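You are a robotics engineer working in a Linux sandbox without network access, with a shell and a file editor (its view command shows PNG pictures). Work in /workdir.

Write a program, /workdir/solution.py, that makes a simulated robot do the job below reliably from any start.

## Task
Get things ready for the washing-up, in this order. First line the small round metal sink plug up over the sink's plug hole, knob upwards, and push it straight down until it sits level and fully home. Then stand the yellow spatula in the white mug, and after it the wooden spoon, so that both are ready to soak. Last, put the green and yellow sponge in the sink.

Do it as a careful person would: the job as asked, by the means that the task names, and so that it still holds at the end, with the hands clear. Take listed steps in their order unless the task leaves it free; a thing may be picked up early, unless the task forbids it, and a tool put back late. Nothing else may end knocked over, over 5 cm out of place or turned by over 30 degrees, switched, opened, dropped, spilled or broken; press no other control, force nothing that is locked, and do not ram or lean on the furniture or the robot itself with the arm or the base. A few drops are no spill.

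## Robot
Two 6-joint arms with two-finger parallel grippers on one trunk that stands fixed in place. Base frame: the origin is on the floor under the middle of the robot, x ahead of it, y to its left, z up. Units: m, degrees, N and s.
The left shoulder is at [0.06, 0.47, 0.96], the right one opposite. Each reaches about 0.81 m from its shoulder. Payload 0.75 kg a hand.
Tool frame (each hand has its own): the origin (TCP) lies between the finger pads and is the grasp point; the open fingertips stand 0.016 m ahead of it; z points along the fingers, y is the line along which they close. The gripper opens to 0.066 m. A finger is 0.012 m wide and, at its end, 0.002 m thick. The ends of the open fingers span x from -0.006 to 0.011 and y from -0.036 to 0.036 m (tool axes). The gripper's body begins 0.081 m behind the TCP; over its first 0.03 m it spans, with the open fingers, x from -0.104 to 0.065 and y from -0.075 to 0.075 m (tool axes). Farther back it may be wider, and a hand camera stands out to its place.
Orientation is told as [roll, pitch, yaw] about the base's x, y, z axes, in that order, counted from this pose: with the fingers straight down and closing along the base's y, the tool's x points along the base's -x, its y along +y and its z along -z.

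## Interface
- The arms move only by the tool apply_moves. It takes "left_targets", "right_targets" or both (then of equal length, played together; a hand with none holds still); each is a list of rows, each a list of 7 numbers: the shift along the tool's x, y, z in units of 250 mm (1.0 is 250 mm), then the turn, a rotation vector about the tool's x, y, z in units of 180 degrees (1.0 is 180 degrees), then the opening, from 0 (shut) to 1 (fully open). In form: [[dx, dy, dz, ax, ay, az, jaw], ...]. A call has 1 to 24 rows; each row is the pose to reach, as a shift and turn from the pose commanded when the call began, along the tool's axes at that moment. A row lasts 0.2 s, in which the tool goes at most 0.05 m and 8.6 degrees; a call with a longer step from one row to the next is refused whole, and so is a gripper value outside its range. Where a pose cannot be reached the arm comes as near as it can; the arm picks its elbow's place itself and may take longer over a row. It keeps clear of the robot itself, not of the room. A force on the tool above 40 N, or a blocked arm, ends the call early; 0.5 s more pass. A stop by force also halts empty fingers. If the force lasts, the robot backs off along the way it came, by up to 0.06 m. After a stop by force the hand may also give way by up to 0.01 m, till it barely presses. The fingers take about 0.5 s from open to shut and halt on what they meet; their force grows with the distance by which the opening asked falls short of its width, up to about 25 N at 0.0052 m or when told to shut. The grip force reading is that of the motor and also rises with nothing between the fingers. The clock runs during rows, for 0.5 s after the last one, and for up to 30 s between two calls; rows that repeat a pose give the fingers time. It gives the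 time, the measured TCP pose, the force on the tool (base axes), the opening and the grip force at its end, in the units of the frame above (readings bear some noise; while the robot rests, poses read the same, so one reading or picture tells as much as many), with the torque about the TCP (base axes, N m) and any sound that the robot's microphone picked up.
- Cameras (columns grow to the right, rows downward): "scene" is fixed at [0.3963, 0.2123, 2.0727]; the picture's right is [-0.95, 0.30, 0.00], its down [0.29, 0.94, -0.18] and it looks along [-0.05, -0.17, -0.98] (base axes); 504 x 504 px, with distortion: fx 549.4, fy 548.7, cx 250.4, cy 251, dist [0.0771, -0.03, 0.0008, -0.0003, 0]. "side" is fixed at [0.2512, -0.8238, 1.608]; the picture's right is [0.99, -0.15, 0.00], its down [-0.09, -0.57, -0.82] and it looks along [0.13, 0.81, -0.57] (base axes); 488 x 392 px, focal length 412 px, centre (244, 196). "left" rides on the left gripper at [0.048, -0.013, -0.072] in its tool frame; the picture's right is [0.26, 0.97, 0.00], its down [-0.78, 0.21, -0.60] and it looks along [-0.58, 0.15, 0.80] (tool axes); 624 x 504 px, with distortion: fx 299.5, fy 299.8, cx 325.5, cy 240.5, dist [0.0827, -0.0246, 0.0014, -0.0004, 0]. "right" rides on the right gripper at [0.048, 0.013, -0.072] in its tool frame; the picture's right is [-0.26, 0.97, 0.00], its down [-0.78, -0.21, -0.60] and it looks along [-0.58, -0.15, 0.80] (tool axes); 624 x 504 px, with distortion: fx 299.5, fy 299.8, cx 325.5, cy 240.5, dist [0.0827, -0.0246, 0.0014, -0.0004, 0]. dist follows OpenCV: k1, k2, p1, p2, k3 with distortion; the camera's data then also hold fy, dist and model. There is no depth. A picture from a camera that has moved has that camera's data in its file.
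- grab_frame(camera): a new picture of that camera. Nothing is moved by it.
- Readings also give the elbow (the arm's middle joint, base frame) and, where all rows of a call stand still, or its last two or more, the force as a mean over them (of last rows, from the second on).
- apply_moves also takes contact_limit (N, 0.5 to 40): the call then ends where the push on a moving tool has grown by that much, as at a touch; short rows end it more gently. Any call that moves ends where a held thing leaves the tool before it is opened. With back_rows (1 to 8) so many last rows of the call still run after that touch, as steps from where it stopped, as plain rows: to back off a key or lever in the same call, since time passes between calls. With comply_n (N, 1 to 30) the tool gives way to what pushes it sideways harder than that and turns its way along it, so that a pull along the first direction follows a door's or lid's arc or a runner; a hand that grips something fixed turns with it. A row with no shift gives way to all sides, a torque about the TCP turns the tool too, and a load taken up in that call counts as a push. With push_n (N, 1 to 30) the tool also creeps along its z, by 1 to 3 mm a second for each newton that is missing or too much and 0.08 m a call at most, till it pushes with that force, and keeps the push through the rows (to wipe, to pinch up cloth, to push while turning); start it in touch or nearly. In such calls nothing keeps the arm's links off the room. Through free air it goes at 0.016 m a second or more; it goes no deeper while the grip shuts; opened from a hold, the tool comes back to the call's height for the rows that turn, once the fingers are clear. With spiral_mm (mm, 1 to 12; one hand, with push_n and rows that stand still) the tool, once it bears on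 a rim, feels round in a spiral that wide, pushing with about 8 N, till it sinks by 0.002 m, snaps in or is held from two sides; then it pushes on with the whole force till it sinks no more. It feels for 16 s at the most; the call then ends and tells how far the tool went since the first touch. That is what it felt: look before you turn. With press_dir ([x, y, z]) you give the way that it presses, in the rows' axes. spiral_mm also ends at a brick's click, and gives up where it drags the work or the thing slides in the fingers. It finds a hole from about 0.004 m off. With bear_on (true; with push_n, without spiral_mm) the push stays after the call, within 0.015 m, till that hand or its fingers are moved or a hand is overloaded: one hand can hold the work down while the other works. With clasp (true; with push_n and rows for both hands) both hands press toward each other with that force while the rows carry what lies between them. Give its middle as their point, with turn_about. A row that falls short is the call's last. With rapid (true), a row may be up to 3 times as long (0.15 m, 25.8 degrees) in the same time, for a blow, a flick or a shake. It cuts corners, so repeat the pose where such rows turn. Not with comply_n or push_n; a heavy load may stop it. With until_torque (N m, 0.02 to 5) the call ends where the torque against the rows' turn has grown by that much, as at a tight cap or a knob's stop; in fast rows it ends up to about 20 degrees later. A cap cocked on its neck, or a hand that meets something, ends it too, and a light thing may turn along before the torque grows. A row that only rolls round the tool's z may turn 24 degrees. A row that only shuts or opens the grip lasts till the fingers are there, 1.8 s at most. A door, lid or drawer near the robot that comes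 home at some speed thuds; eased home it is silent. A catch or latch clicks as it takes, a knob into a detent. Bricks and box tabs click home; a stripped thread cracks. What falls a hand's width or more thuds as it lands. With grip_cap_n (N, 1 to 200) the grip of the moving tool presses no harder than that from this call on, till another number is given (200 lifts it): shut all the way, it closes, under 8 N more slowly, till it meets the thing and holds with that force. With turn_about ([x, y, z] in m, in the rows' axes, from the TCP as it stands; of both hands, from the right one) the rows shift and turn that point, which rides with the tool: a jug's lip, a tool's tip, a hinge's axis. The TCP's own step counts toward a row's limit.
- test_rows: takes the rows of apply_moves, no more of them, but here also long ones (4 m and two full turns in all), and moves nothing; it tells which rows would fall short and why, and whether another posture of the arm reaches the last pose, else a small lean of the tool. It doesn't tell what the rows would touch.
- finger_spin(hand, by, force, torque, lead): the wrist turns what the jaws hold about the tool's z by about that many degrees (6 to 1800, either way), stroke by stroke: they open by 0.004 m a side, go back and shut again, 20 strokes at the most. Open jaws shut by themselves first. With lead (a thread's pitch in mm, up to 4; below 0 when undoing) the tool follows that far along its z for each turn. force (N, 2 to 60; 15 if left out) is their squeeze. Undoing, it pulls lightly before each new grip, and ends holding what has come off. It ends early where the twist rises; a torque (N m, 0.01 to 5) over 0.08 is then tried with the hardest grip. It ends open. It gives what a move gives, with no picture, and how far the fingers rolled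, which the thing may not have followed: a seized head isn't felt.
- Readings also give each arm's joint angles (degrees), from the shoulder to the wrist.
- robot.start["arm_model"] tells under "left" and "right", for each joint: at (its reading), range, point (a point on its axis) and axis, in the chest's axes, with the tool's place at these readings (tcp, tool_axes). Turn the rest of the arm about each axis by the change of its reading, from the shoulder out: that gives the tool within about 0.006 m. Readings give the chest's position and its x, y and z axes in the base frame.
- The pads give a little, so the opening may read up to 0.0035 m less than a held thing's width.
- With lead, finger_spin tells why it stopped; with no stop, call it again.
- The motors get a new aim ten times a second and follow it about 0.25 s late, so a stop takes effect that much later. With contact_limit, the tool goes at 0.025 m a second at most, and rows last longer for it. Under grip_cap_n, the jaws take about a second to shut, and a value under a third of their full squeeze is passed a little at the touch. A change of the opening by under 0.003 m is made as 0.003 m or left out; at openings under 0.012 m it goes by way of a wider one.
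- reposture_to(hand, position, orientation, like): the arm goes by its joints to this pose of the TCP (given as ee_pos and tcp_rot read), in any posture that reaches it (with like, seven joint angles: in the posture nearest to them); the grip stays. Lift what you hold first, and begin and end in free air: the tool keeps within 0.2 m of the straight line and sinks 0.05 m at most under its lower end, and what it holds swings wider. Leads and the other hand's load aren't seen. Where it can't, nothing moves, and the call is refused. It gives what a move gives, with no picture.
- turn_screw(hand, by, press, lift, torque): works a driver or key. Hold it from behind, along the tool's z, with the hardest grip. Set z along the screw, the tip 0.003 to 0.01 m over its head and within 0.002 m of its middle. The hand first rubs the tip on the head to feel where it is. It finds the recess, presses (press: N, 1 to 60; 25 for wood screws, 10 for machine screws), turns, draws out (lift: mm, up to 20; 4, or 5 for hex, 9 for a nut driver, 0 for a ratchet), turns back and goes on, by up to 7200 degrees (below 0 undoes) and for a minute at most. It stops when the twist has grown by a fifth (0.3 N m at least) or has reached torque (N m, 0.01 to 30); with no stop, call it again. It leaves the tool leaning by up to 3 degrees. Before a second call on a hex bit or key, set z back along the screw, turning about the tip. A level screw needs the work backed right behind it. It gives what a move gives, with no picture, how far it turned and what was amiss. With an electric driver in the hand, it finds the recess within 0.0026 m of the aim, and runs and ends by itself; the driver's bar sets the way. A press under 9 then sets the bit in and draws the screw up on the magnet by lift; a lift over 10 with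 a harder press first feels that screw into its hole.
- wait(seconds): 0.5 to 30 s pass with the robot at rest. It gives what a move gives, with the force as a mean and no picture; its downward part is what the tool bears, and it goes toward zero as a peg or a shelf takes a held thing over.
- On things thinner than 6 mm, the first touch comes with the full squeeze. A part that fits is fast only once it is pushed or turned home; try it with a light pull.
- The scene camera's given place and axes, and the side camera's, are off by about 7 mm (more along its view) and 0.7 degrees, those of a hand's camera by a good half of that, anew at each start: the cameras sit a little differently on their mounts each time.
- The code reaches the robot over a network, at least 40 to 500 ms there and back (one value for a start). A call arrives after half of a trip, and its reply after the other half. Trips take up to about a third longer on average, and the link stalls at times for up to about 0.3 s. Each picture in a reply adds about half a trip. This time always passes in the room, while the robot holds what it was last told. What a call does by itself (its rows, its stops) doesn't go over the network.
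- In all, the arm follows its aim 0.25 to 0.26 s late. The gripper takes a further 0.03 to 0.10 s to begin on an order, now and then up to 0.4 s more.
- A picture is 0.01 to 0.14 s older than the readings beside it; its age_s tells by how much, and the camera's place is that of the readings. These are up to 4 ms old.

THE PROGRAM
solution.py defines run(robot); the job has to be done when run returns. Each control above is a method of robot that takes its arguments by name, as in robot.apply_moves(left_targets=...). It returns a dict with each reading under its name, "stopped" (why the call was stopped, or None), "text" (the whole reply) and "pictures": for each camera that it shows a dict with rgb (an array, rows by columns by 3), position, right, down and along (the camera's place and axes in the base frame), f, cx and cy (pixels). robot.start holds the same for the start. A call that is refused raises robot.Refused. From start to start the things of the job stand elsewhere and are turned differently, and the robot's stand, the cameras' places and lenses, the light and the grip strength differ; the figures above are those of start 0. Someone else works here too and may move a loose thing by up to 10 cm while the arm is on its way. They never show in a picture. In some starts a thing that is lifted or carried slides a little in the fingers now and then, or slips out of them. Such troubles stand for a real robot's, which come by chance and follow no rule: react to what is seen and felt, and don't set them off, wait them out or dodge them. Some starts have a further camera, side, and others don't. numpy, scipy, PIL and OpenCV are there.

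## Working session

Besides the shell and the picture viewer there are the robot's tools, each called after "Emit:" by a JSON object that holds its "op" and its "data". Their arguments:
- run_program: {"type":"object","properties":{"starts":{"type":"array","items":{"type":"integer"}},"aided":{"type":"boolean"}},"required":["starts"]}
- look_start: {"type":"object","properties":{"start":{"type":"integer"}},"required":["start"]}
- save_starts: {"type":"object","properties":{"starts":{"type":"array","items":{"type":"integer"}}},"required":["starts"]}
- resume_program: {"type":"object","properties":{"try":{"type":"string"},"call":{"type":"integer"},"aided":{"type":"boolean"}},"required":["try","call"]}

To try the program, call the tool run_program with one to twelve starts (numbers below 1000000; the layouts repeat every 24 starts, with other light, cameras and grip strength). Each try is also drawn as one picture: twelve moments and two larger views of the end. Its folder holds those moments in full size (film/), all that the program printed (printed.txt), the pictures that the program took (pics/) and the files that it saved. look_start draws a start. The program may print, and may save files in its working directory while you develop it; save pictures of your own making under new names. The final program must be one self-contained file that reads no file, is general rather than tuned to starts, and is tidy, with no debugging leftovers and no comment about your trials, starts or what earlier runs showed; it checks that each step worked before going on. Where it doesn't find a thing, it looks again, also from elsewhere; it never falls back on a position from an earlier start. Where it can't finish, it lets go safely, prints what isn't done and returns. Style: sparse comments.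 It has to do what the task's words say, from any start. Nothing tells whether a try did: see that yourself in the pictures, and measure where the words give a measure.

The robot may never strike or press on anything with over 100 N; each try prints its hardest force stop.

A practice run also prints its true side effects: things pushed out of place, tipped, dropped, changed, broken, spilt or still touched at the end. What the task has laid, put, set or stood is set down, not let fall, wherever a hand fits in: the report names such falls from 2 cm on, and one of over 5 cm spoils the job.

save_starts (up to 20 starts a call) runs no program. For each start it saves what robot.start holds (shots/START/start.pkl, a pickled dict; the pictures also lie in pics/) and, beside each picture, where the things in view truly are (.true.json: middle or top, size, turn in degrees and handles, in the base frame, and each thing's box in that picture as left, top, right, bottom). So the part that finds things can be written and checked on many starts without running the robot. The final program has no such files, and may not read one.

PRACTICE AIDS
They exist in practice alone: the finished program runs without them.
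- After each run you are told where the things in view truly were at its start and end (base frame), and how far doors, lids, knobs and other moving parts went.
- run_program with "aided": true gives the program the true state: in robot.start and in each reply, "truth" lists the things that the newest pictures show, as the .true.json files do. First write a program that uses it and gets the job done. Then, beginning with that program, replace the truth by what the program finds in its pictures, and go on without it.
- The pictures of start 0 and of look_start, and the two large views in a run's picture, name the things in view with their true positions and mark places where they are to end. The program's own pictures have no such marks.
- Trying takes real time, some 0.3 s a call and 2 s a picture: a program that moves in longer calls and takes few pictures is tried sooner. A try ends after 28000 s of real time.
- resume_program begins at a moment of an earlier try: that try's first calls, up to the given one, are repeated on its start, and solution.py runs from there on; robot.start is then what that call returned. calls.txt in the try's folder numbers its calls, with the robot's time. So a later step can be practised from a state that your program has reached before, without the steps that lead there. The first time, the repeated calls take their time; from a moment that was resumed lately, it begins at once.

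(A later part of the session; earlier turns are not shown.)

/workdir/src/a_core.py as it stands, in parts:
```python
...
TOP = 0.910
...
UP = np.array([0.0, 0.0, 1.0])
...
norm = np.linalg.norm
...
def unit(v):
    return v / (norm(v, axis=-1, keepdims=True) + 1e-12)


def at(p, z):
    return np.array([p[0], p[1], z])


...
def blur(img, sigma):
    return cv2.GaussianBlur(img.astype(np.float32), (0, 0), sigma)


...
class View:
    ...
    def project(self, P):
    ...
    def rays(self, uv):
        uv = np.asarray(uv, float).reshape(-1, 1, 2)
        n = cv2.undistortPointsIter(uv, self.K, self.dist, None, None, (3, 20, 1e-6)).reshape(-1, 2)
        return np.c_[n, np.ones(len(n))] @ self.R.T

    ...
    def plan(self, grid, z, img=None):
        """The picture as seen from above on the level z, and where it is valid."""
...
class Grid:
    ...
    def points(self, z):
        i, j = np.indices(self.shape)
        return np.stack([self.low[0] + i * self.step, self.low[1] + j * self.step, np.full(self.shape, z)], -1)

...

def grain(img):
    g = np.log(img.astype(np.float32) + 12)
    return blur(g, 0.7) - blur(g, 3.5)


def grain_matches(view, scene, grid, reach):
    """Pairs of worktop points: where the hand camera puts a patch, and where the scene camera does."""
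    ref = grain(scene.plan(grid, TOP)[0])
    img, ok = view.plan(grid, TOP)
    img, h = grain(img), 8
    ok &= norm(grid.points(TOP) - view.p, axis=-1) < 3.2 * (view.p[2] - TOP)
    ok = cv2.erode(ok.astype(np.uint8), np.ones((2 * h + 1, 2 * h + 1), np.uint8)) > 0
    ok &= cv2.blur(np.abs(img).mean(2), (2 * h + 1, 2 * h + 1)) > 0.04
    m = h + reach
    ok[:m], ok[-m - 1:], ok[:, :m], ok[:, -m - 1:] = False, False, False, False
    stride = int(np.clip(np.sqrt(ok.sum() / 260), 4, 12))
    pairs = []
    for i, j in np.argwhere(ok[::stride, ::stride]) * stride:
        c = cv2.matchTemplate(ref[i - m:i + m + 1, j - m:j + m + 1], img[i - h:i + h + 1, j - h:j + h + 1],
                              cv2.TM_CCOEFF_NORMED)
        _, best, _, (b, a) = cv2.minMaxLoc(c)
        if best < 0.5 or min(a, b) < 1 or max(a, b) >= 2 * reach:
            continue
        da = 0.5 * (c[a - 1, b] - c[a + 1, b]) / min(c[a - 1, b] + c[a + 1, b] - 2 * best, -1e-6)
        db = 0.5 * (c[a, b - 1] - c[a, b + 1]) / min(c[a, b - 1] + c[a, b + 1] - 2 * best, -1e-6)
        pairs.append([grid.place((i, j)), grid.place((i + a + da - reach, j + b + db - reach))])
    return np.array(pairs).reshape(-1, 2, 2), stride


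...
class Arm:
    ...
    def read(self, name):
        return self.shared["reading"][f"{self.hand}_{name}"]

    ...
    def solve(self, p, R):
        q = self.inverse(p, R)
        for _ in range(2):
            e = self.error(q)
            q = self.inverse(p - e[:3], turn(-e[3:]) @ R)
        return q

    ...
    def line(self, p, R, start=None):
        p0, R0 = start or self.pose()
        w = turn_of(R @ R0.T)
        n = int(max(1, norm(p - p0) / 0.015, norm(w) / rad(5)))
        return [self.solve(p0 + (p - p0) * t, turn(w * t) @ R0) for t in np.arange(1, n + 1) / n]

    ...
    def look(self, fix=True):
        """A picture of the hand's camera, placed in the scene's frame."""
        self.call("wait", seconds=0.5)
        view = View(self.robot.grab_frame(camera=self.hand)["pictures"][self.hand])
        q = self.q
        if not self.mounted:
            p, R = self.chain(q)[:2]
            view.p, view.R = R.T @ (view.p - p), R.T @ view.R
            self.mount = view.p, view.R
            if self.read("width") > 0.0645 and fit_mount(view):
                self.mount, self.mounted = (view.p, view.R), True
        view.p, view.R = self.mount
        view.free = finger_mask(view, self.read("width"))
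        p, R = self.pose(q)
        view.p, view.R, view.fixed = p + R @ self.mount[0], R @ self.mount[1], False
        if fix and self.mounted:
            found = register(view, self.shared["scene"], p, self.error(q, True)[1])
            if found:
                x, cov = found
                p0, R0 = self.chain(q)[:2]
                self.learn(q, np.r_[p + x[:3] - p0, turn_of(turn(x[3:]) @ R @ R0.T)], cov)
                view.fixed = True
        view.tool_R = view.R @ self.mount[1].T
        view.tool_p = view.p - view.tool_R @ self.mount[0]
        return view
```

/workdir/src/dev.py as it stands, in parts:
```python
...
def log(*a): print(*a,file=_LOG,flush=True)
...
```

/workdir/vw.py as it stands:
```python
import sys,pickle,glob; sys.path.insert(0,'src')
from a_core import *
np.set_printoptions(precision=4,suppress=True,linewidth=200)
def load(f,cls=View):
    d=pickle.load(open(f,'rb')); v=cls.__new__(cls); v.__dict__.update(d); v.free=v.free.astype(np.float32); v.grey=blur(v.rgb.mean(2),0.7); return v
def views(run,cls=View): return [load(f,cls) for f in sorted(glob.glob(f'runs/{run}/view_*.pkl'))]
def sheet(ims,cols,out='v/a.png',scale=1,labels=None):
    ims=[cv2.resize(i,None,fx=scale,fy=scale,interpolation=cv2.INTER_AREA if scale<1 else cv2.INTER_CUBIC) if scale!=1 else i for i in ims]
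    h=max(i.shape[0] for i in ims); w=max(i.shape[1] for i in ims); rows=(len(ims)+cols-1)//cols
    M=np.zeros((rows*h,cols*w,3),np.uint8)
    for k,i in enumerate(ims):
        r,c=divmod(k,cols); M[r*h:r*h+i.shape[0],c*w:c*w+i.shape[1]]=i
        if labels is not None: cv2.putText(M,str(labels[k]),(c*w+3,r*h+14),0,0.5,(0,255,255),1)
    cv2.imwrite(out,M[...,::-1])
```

View /workdir/v/a.png

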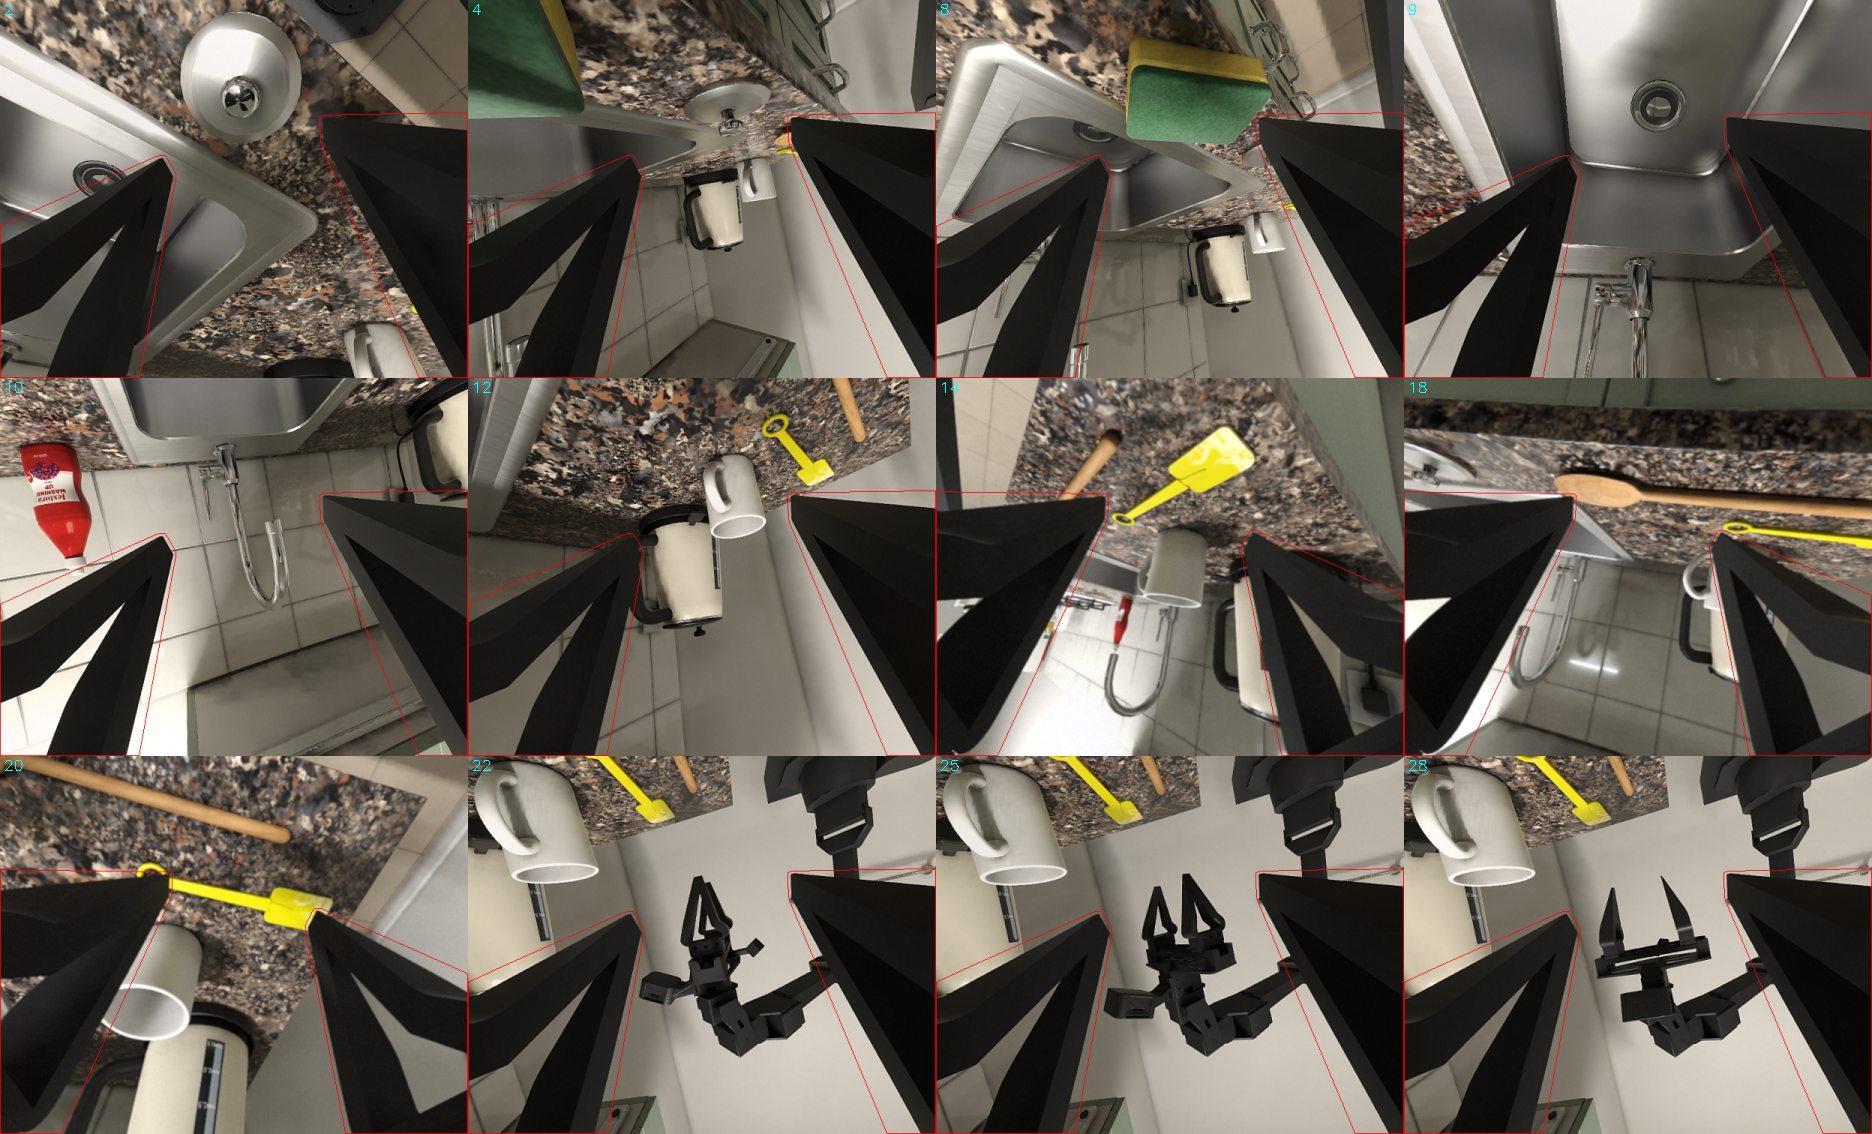

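```bash
cd /workdir; cat >> vw.py <<'E'
def ortho(v,o,ex,ey,xr,yr,res,g=0.01,gam=1.0):
    xs=np.arange(xr[0],xr[1],res); ys=np.arange(yr[0],yr[1],res); X,Y=np.meshgrid(xs,ys)
    P=np.array(o)+X[...,None]*np.array(ex)+Y[...,None]*np.array(ey)
    im=cv2.remap(v.rgb,v.project(P).astype(np.float32),None,cv2.INTER_CUBIC); im=((im/255)**gam*255).astype(np.uint8); o2=im.copy()
    for k in range(int(np.ceil(xr[0]/g)),int(xr[1]/g)+1):
        c=int(round((k*g-xr[0])/res)); cv2.line(o2,(c,0),(c,len(ys)),(0,0,255) if k else (255,0,0)); 
        if k%2==0: cv2.putText(im,str(round(k*g*1000)),(c+1,10),0,0.35,(255,0,255))
    for k in range(int(np.ceil(yr[0]/g)),int(yr[1]/g)+1):
        c=int(round((k*g-yr[0])/res)); cv2.line(o2,(0,c),(len(xs),c),(0,0,255) if k else (255,0,0))
        if k%2==0: cv2.putText(im,str(round(k*g*1000)),(0,c-1),0,0.35,(255,0,255))
    return cv2.addWeighted(im,0.75,o2,0.25,0)
E
python3 - <<'E'
from vw import *
V=views('005_start8')
p,R=V[22].other; a=ortho(V[22],p,R[:,0],R[:,2],(-0.14,0.1),(-0.24,0.03),0.0005,0.01,0.6)
p,R=V[28].other; b=ortho(V[28],p,R[:,1],R[:,2],(-0.12,0.12),(-0.24,0.03),0.0005,0.01,0.6)
c=ortho(V[11],[0.61,-0.272,0.91],[1,0,0],[0,0,-1],(-0.15,0.35),(-0.55,0.02),0.001,0.02)
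d=ortho(V[12],[0.474,0.123,0.91],[0.87,-0.5,0],[0,0,-1],(-0.1,0.14),(-0.25,0.02),0.0005,0.01)
e=ortho(V[13],[0.388,0.204,0.914],[0,1,0],[1,0,0],(-0.12,0.12),(-0.035,0.035),0.00025,0.01)
f=ortho(V[16],[0.318,0.087,0.917],[0,1,0],[1,0,0],(-0.16,0.16),(-0.035,0.035),0.000333,0.01)
g=ortho(V[18],[0.319,0.087,0.91],[0,1,0],[0,0,-1],(-0.16,0.16),(-0.04,0.03),0.000333,0.01)
h=ortho(V[15],[0.388,0.204,0.91],[0,1,0],[0,0,-1],(-0.12,0.12),(-0.035,0.035),0.00025,0.01)
M=np.zeros((1140,1950,3),np.uint8)
def put(i,x,y): M[y:y+i.shape[0],x:x+i.shape[1]]=i
put(a,0,0);put(b,480,0);put(c,960,0);put(d,1460,0);put(e,0,575);put(h,0,858);put(f,980,580);put(g,980,860)
cv2.imwrite('v/a.png',M[...,::-1])
E
```

```text
(no output)
```

View /workdir/v/a.png

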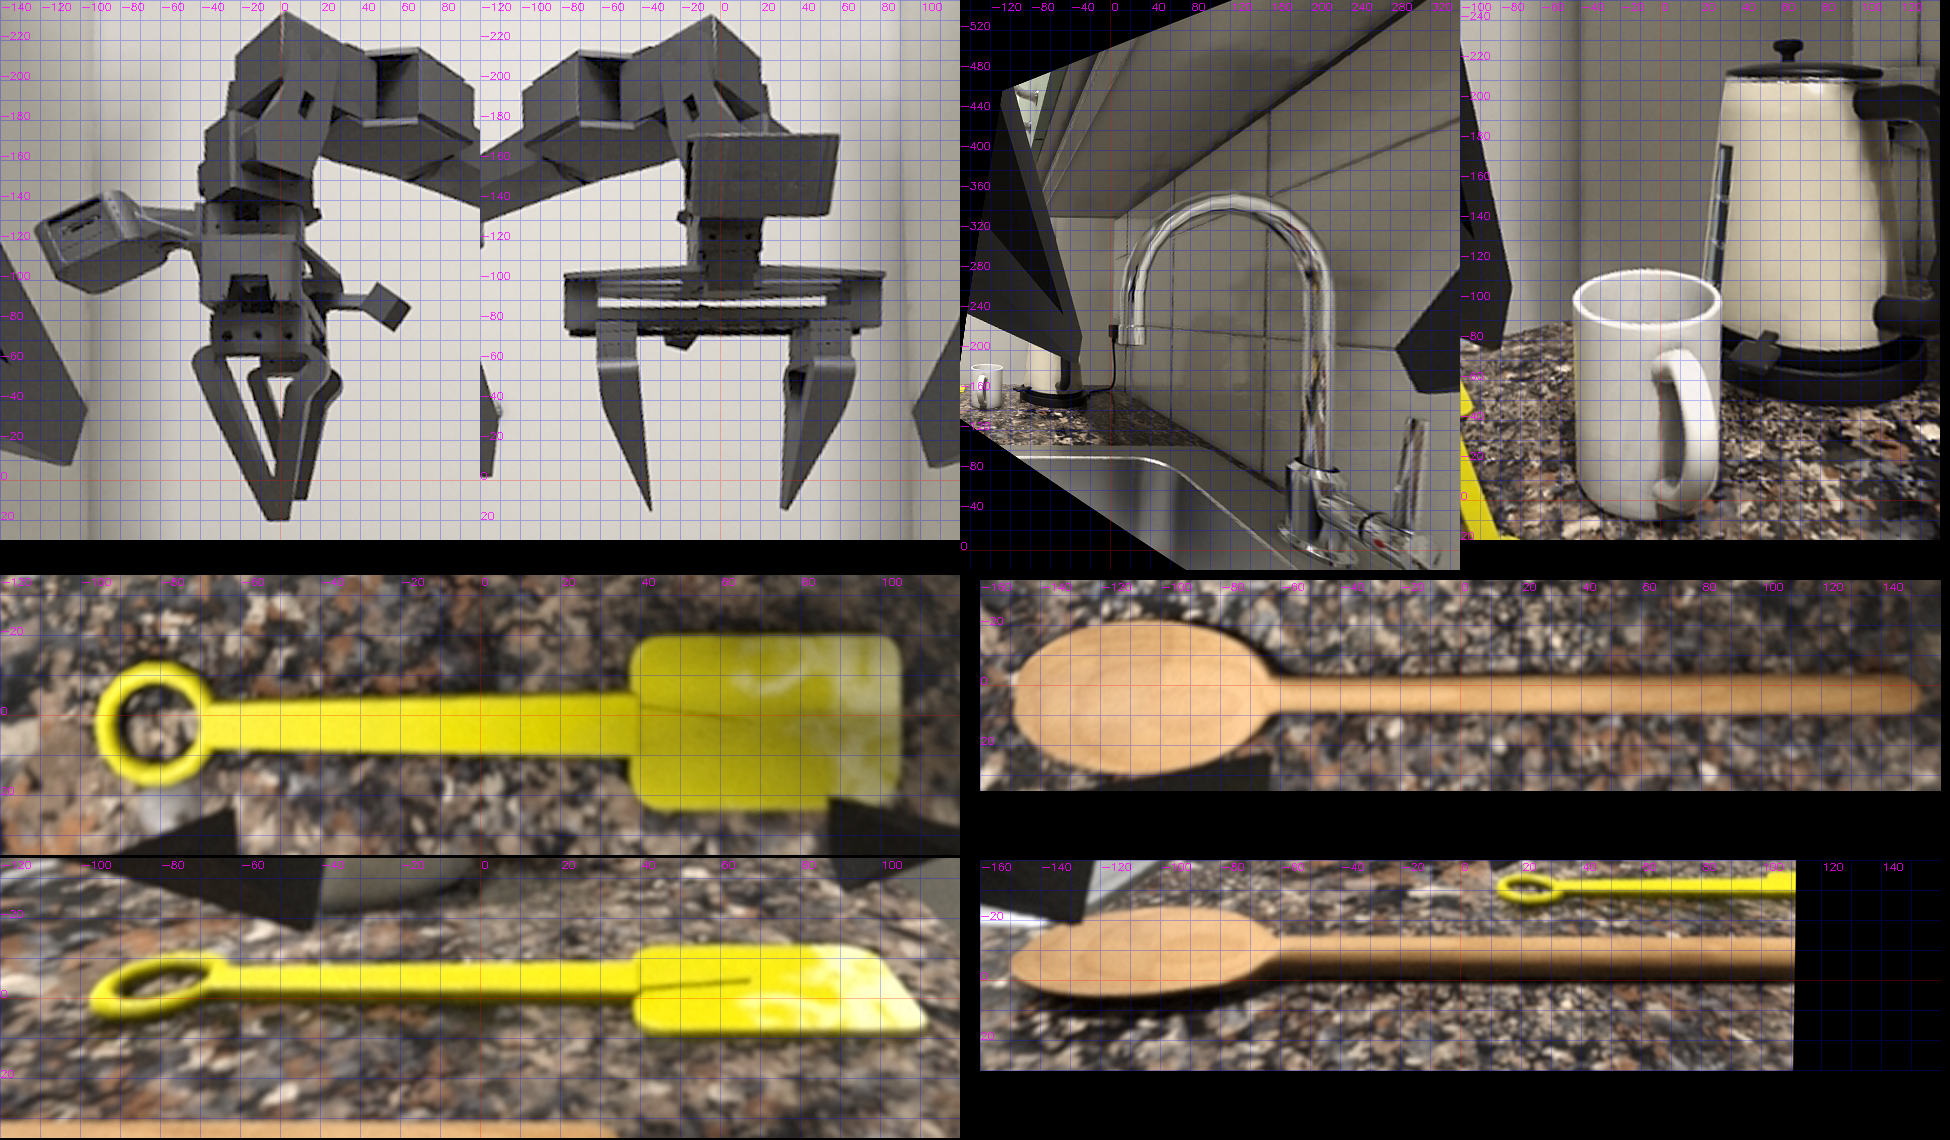

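```bash
cd /workdir; python3 - <<'E'
from vw import *
V=views('005_start8')
# triangulate knob centre
def tri(obs):
    A=np.zeros((3,3));b=np.zeros(3)
    for v,uv in obs:
        d=unit(v.rays([uv])[0]); M=np.eye(3)-np.outer(d,d); A+=M; b+=M@v.p
    return np.linalg.solve(A,b)
k=tri([(V[2],(240/.75,98/.75)),(V[4],((731-468)/.75,123/.75))]); print(k)
c=at(k,0.91)
def side(v): d=unit(at(c-v.p,0)); print(np.degrees(np.arctan2(v.p[2]-0.925,norm((v.p-c)[:2])))); return ortho(v,c,np.cross(UP,d),[0,0,-1],(-0.045,0.045),(-0.045,0.02),0.00018,0.005,0.8)
a=side(V[4]); b=ortho(V[2],at(k,0.917),[0,1,0],[1,0,0],(-0.045,0.045),(-0.04,0.04),0.00018,0.005); b2=ortho(V[3],at(k,0.917),[0,1,0],[1,0,0],(-0.045,0.045),(-0.04,0.04),0.00018,0.005)
h=ortho(V[9],[0.615,-0.265,0.74],[0,1,0],[1,0,0],(-0.06,0.06),(-0.055,0.055),0.00025,0.005)
s=ortho(V[0],[0.61,-0.27,0.91],[0,1,0],[1,0,0],(-0.3,0.7),(-0.4,0.2),0.001,0.05)
M=np.zeros((1050,2000,3),np.uint8)
def put(i,x,y): M[y:y+i.shape[0],x:x+i.shape[1]]=i
put(a,0,0);put(b,500,0);put(b2,1000,0);put(h,1500,0);put(s,0,447)
sc=View(pickle.load(open('shots/3/start.pkl','rb'))['pictures']['scene'])
put(ortho(sc,[0.573,-0.21,0.91],[0,1,0],[1,0,0],(-0.3,0.69),(-0.35,0.25),0.001,0.05),1005,447)
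cv2.imwrite('v/a.png',M[...,::-1])
E
```

```text
[ 0.3131 -0.1882  0.9246]
19.5330351000383
```

View /workdir/v/a.png

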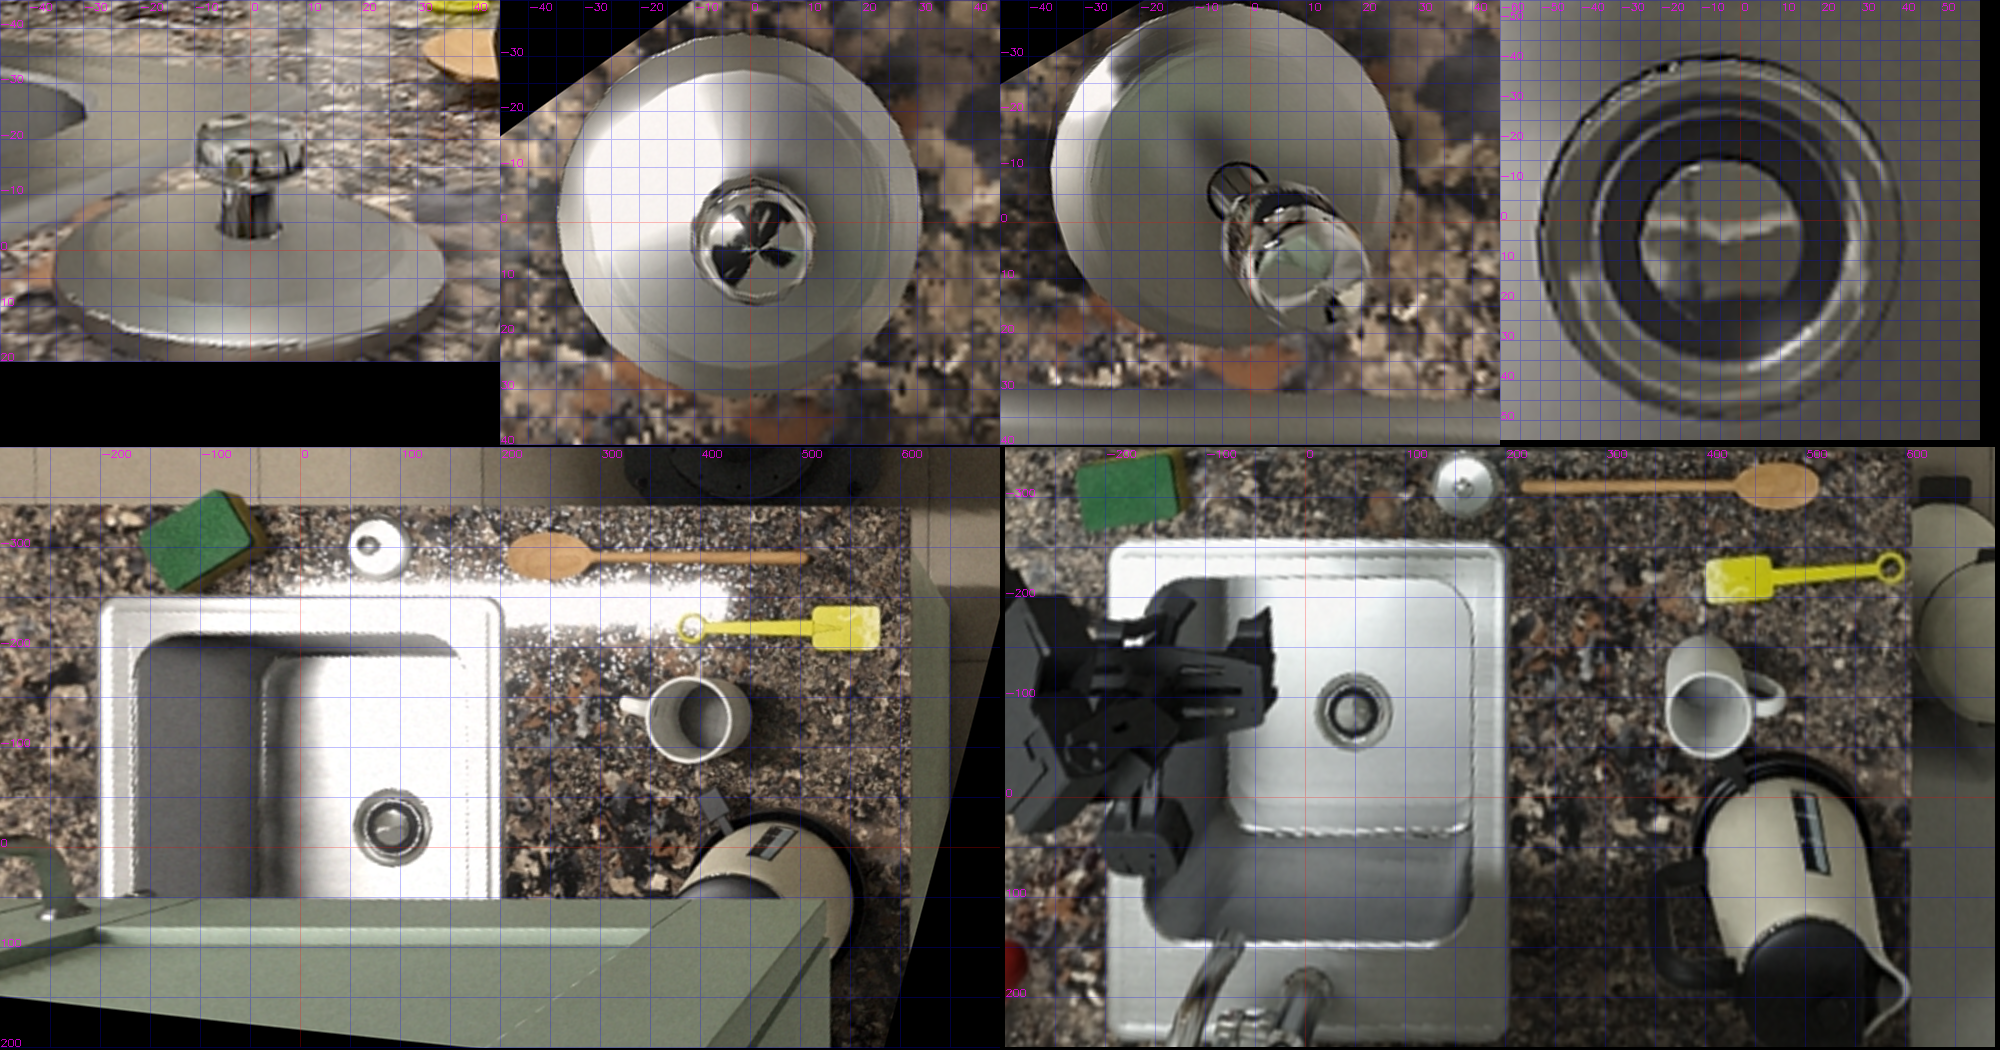

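```bash
cd /workdir; cat > t8.py <<'E'
from vw import *
V=views('005_start8'); ims=[]
for k in (2,3,4,8):
    v=V[k]; mid=v.p+0.1*v.R[:,2]; g=Grid(mid-0.14,mid+0.14,0.002); G=Grid(mid-0.14,mid+0.14,0.0006)
    pr,st=grain_matches(v,V[0],g,3)
    for src in (v,V[0]):
        im=src.plan(G,TOP)[0].copy()
        for a,b in pr:
            A=((a-G.low)/G.step)[::-1]; B=((a+5*(b-a)-G.low)/G.step)[::-1]
            cv2.circle(im,tuple(A.round().astype(int)),2,(255,0,0),-1); cv2.line(im,tuple(A.round().astype(int)),tuple(B.round().astype(int)),(0,255,0))
        ims.append(im)
sheet(ims[0::2]+ims[1::2],4)
E
python3 t8.py
```

```text
(no output)
```

View /workdir/v/a.png

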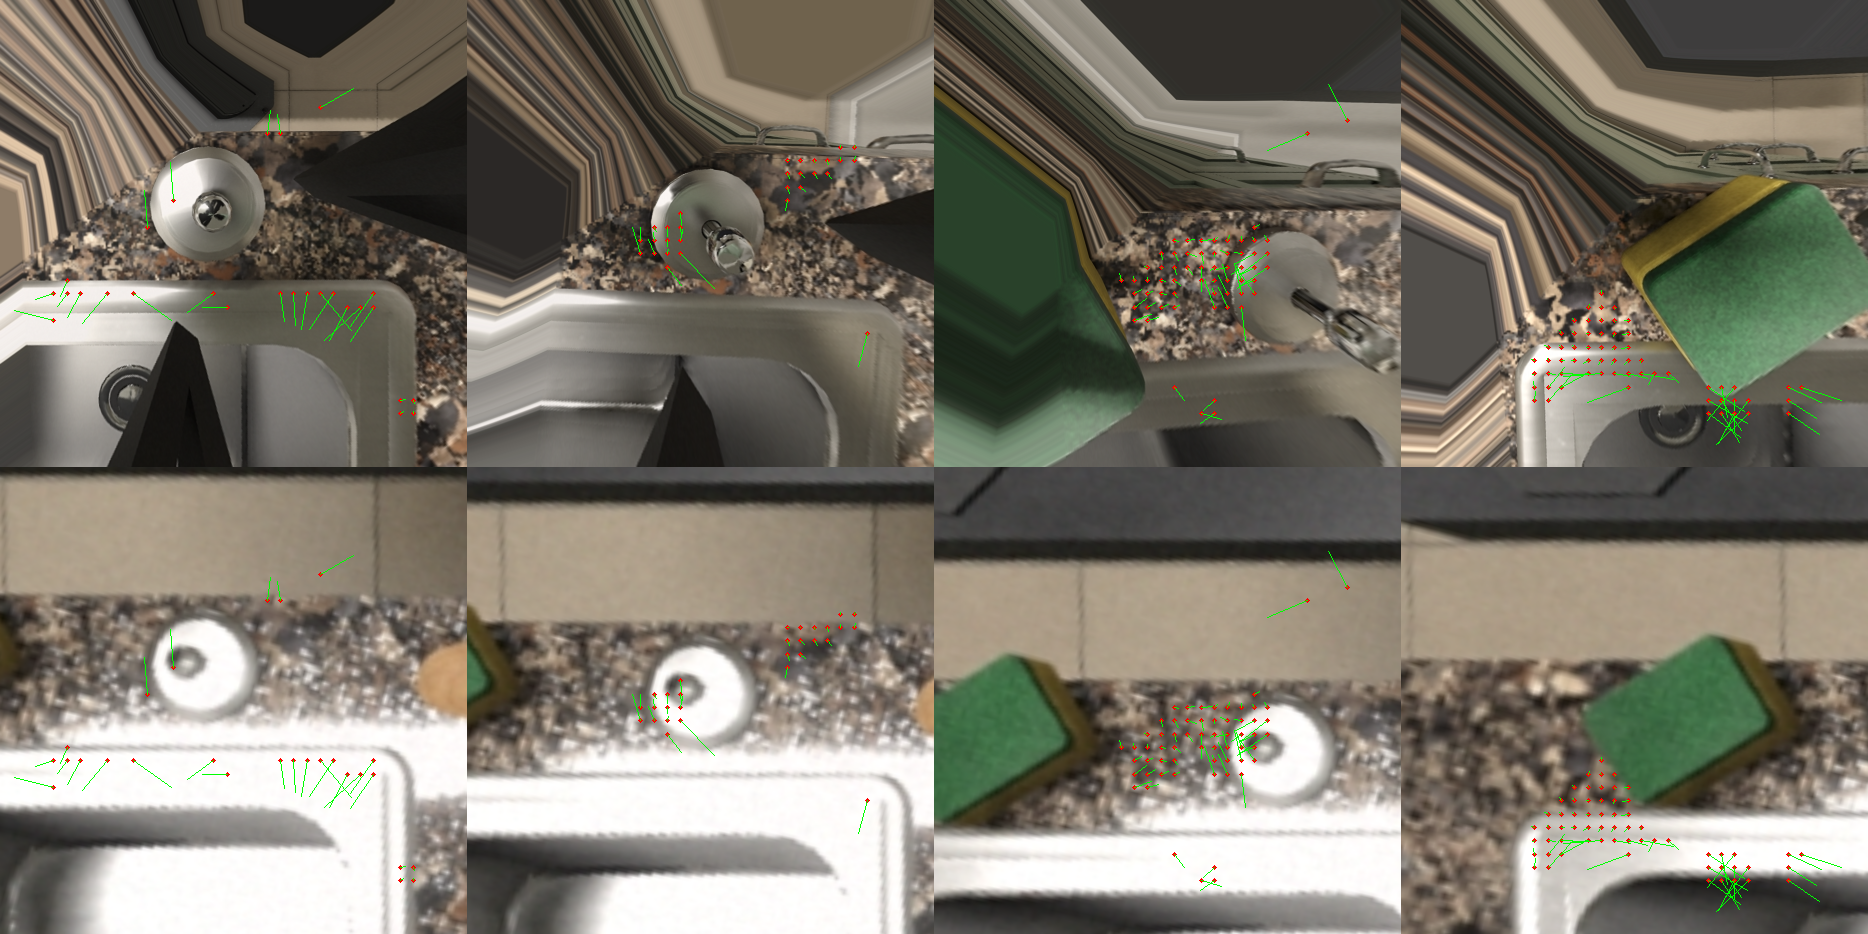

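```bash
cd /workdir; python3 - <<'E'
import re
s=open('src/a_core.py').read()
old=s[s.index('def grain(img):'):s.index('    m = h + reach')]
new='''def grain(img):
    g = np.log(img.astype(np.float32) + 12)
    return blur(g, 0.7) - blur(g, 3.5)


def speckle(plan):
    """How grainy a plan view is, in the direction in which it is least so."""
    g = np.log(plan.astype(np.float32).mean(2) + 12)
    return np.sqrt(np.maximum(cv2.cornerMinEigenVal(g, 5, ksize=3), 0))


def grain_matches(view, scene, grid, reach):
    """Pairs of worktop points: where the hand camera puts a patch, and where the scene camera does."""
    ref = grain(scene.plan(grid, TOP)[0])
    img, ok = view.plan(grid, TOP)
    h = 7
    ok &= norm(grid.points(TOP) - view.p, axis=-1) < 3.2 * (view.p[2] - TOP)
    ok = cv2.erode(ok.astype(np.uint8), np.ones((2 * h + 1, 2 * h + 1), np.uint8)) > 0
    ok &= cv2.blur((speckle(img) > 0.06).astype(np.float32), (2 * h + 3, 2 * h + 3)) > 0.93
    img = grain(img)
'''
s=s.replace(old,new)
open('src/a_core.py','w').write(s)
E
cat > t9.py <<'E'
from vw import *
import json
V=views('005_start8'); ims=[]
for k in (1,2,8,13,12,16):
    v=V[k]; mid=v.p+0.1*v.R[:,2]; g=Grid(mid-0.2,mid+0.2,0.002)
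    im=v.plan(g,TOP)[0].copy(); sp=speckle(im); pr,st=grain_matches(v,V[0],g,3)
    o=im.copy(); o[sp<0.06]=o[sp<0.06]//2+np.array([0,0,120],np.uint8)
    for a,b in pr: cv2.circle(o,tuple(((a-g.low)/g.step)[::-1].round().astype(int)),0,(255,0,0),-1)
    ims.append(o); print(k,len(pr),np.percentile(sp,[10,30,50,70,90]))
sheet(ims,6,scale=1.6)
np.set_printoptions(precision=2)
A={}
for s in range(40):
    d=pickle.load(open(f'shots/{s}/start.pkl','rb')); T={t['name']:t for t in json.load(open(f'shots/{s}/pics/000_scene.true.json'))['things']}
    v=View(d['pictures']['scene']); g=Grid((0.25,0.0),(0.6,0.4),0.002); im,ok=v.plan(g,TOP); m=ok&(speckle(im)>0.06)
    base=np.log(im[m].mean(0)+8); A.setdefault('stone',[]).append(np.r_[base[0]-base[1],base[2]-base[1],base[1]])
    L=np.log(blur(v.rgb,0.8)+8)-base; F=np.stack([L[...,0]-L[...,1],L[...,2]-L[...,1],L[...,1]],-1)
    for n,f in (('wooden spoon',lambda F:F[...,0]*0.5-F[...,1]+0.3*F[...,2]-2*(F[...,1]<-0.8)),('spatula',lambda F:-F[...,1]),('sponge',lambda F:-F[...,0]),('mug',lambda F:F[...,2])):
        if 'box' not in T[n]: continue
        l,t,r,b=T[n]['box']; c=F[max(t,0):b,max(l,0):r].reshape(-1,3); k=np.argsort(-f(c))[:350]; A.setdefault(n,[]).append(np.median(c[k],0))
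for n,a in A.items(): print(n,np.percentile(a,[0,10,50,90,100],axis=0).T.tolist().__class__ and '',*[np.percentile(np.array(a)[:,i],[0,10,50,90,100]) for i in range(3)])
E
python3 t9.py
```

```text
1 76 [0.0023 0.0061 0.0126 0.0348 0.2014]
2 93 [0.0017 0.0069 0.0138 0.0325 0.1888]
8 9 [0.     0.0051 0.0097 0.0218 0.0955]
13 232 [0.0025 0.01   0.0246 0.116  0.202 ]
12 247 [0.     0.0039 0.0102 0.0378 0.2292]
16 169 [0.0011 0.0045 0.025  0.1184 0.2027]
stone  [0.05 0.08 0.12 0.17 0.22] [-0.29 -0.23 -0.17 -0.13 -0.08] [4.04 4.2  4.38 4.51 4.79]
wooden spoon  [-0.05  0.13  0.15  0.16  0.18] [-0.57 -0.33 -0.29 -0.25 -0.24] [0.21 0.43 0.51 0.58 0.81]
spatula  [-0.11 -0.08 -0.07 -0.05 -0.05] [-2.17 -2.   -1.7  -1.43 -0.79] [0.76 0.8  0.88 0.94 0.95]
sponge  [-0.73 -0.7  -0.65 -0.61 -0.42] [-0.31 -0.3  -0.27 -0.23 -0.14] [0.15 0.22 0.31 0.39 0.44]
mug  [-0.14 -0.12 -0.11 -0.09 -0.08] [0.08 0.1  0.12 0.14 0.16] [0.7  0.82 0.9  0.97 1.01]
```

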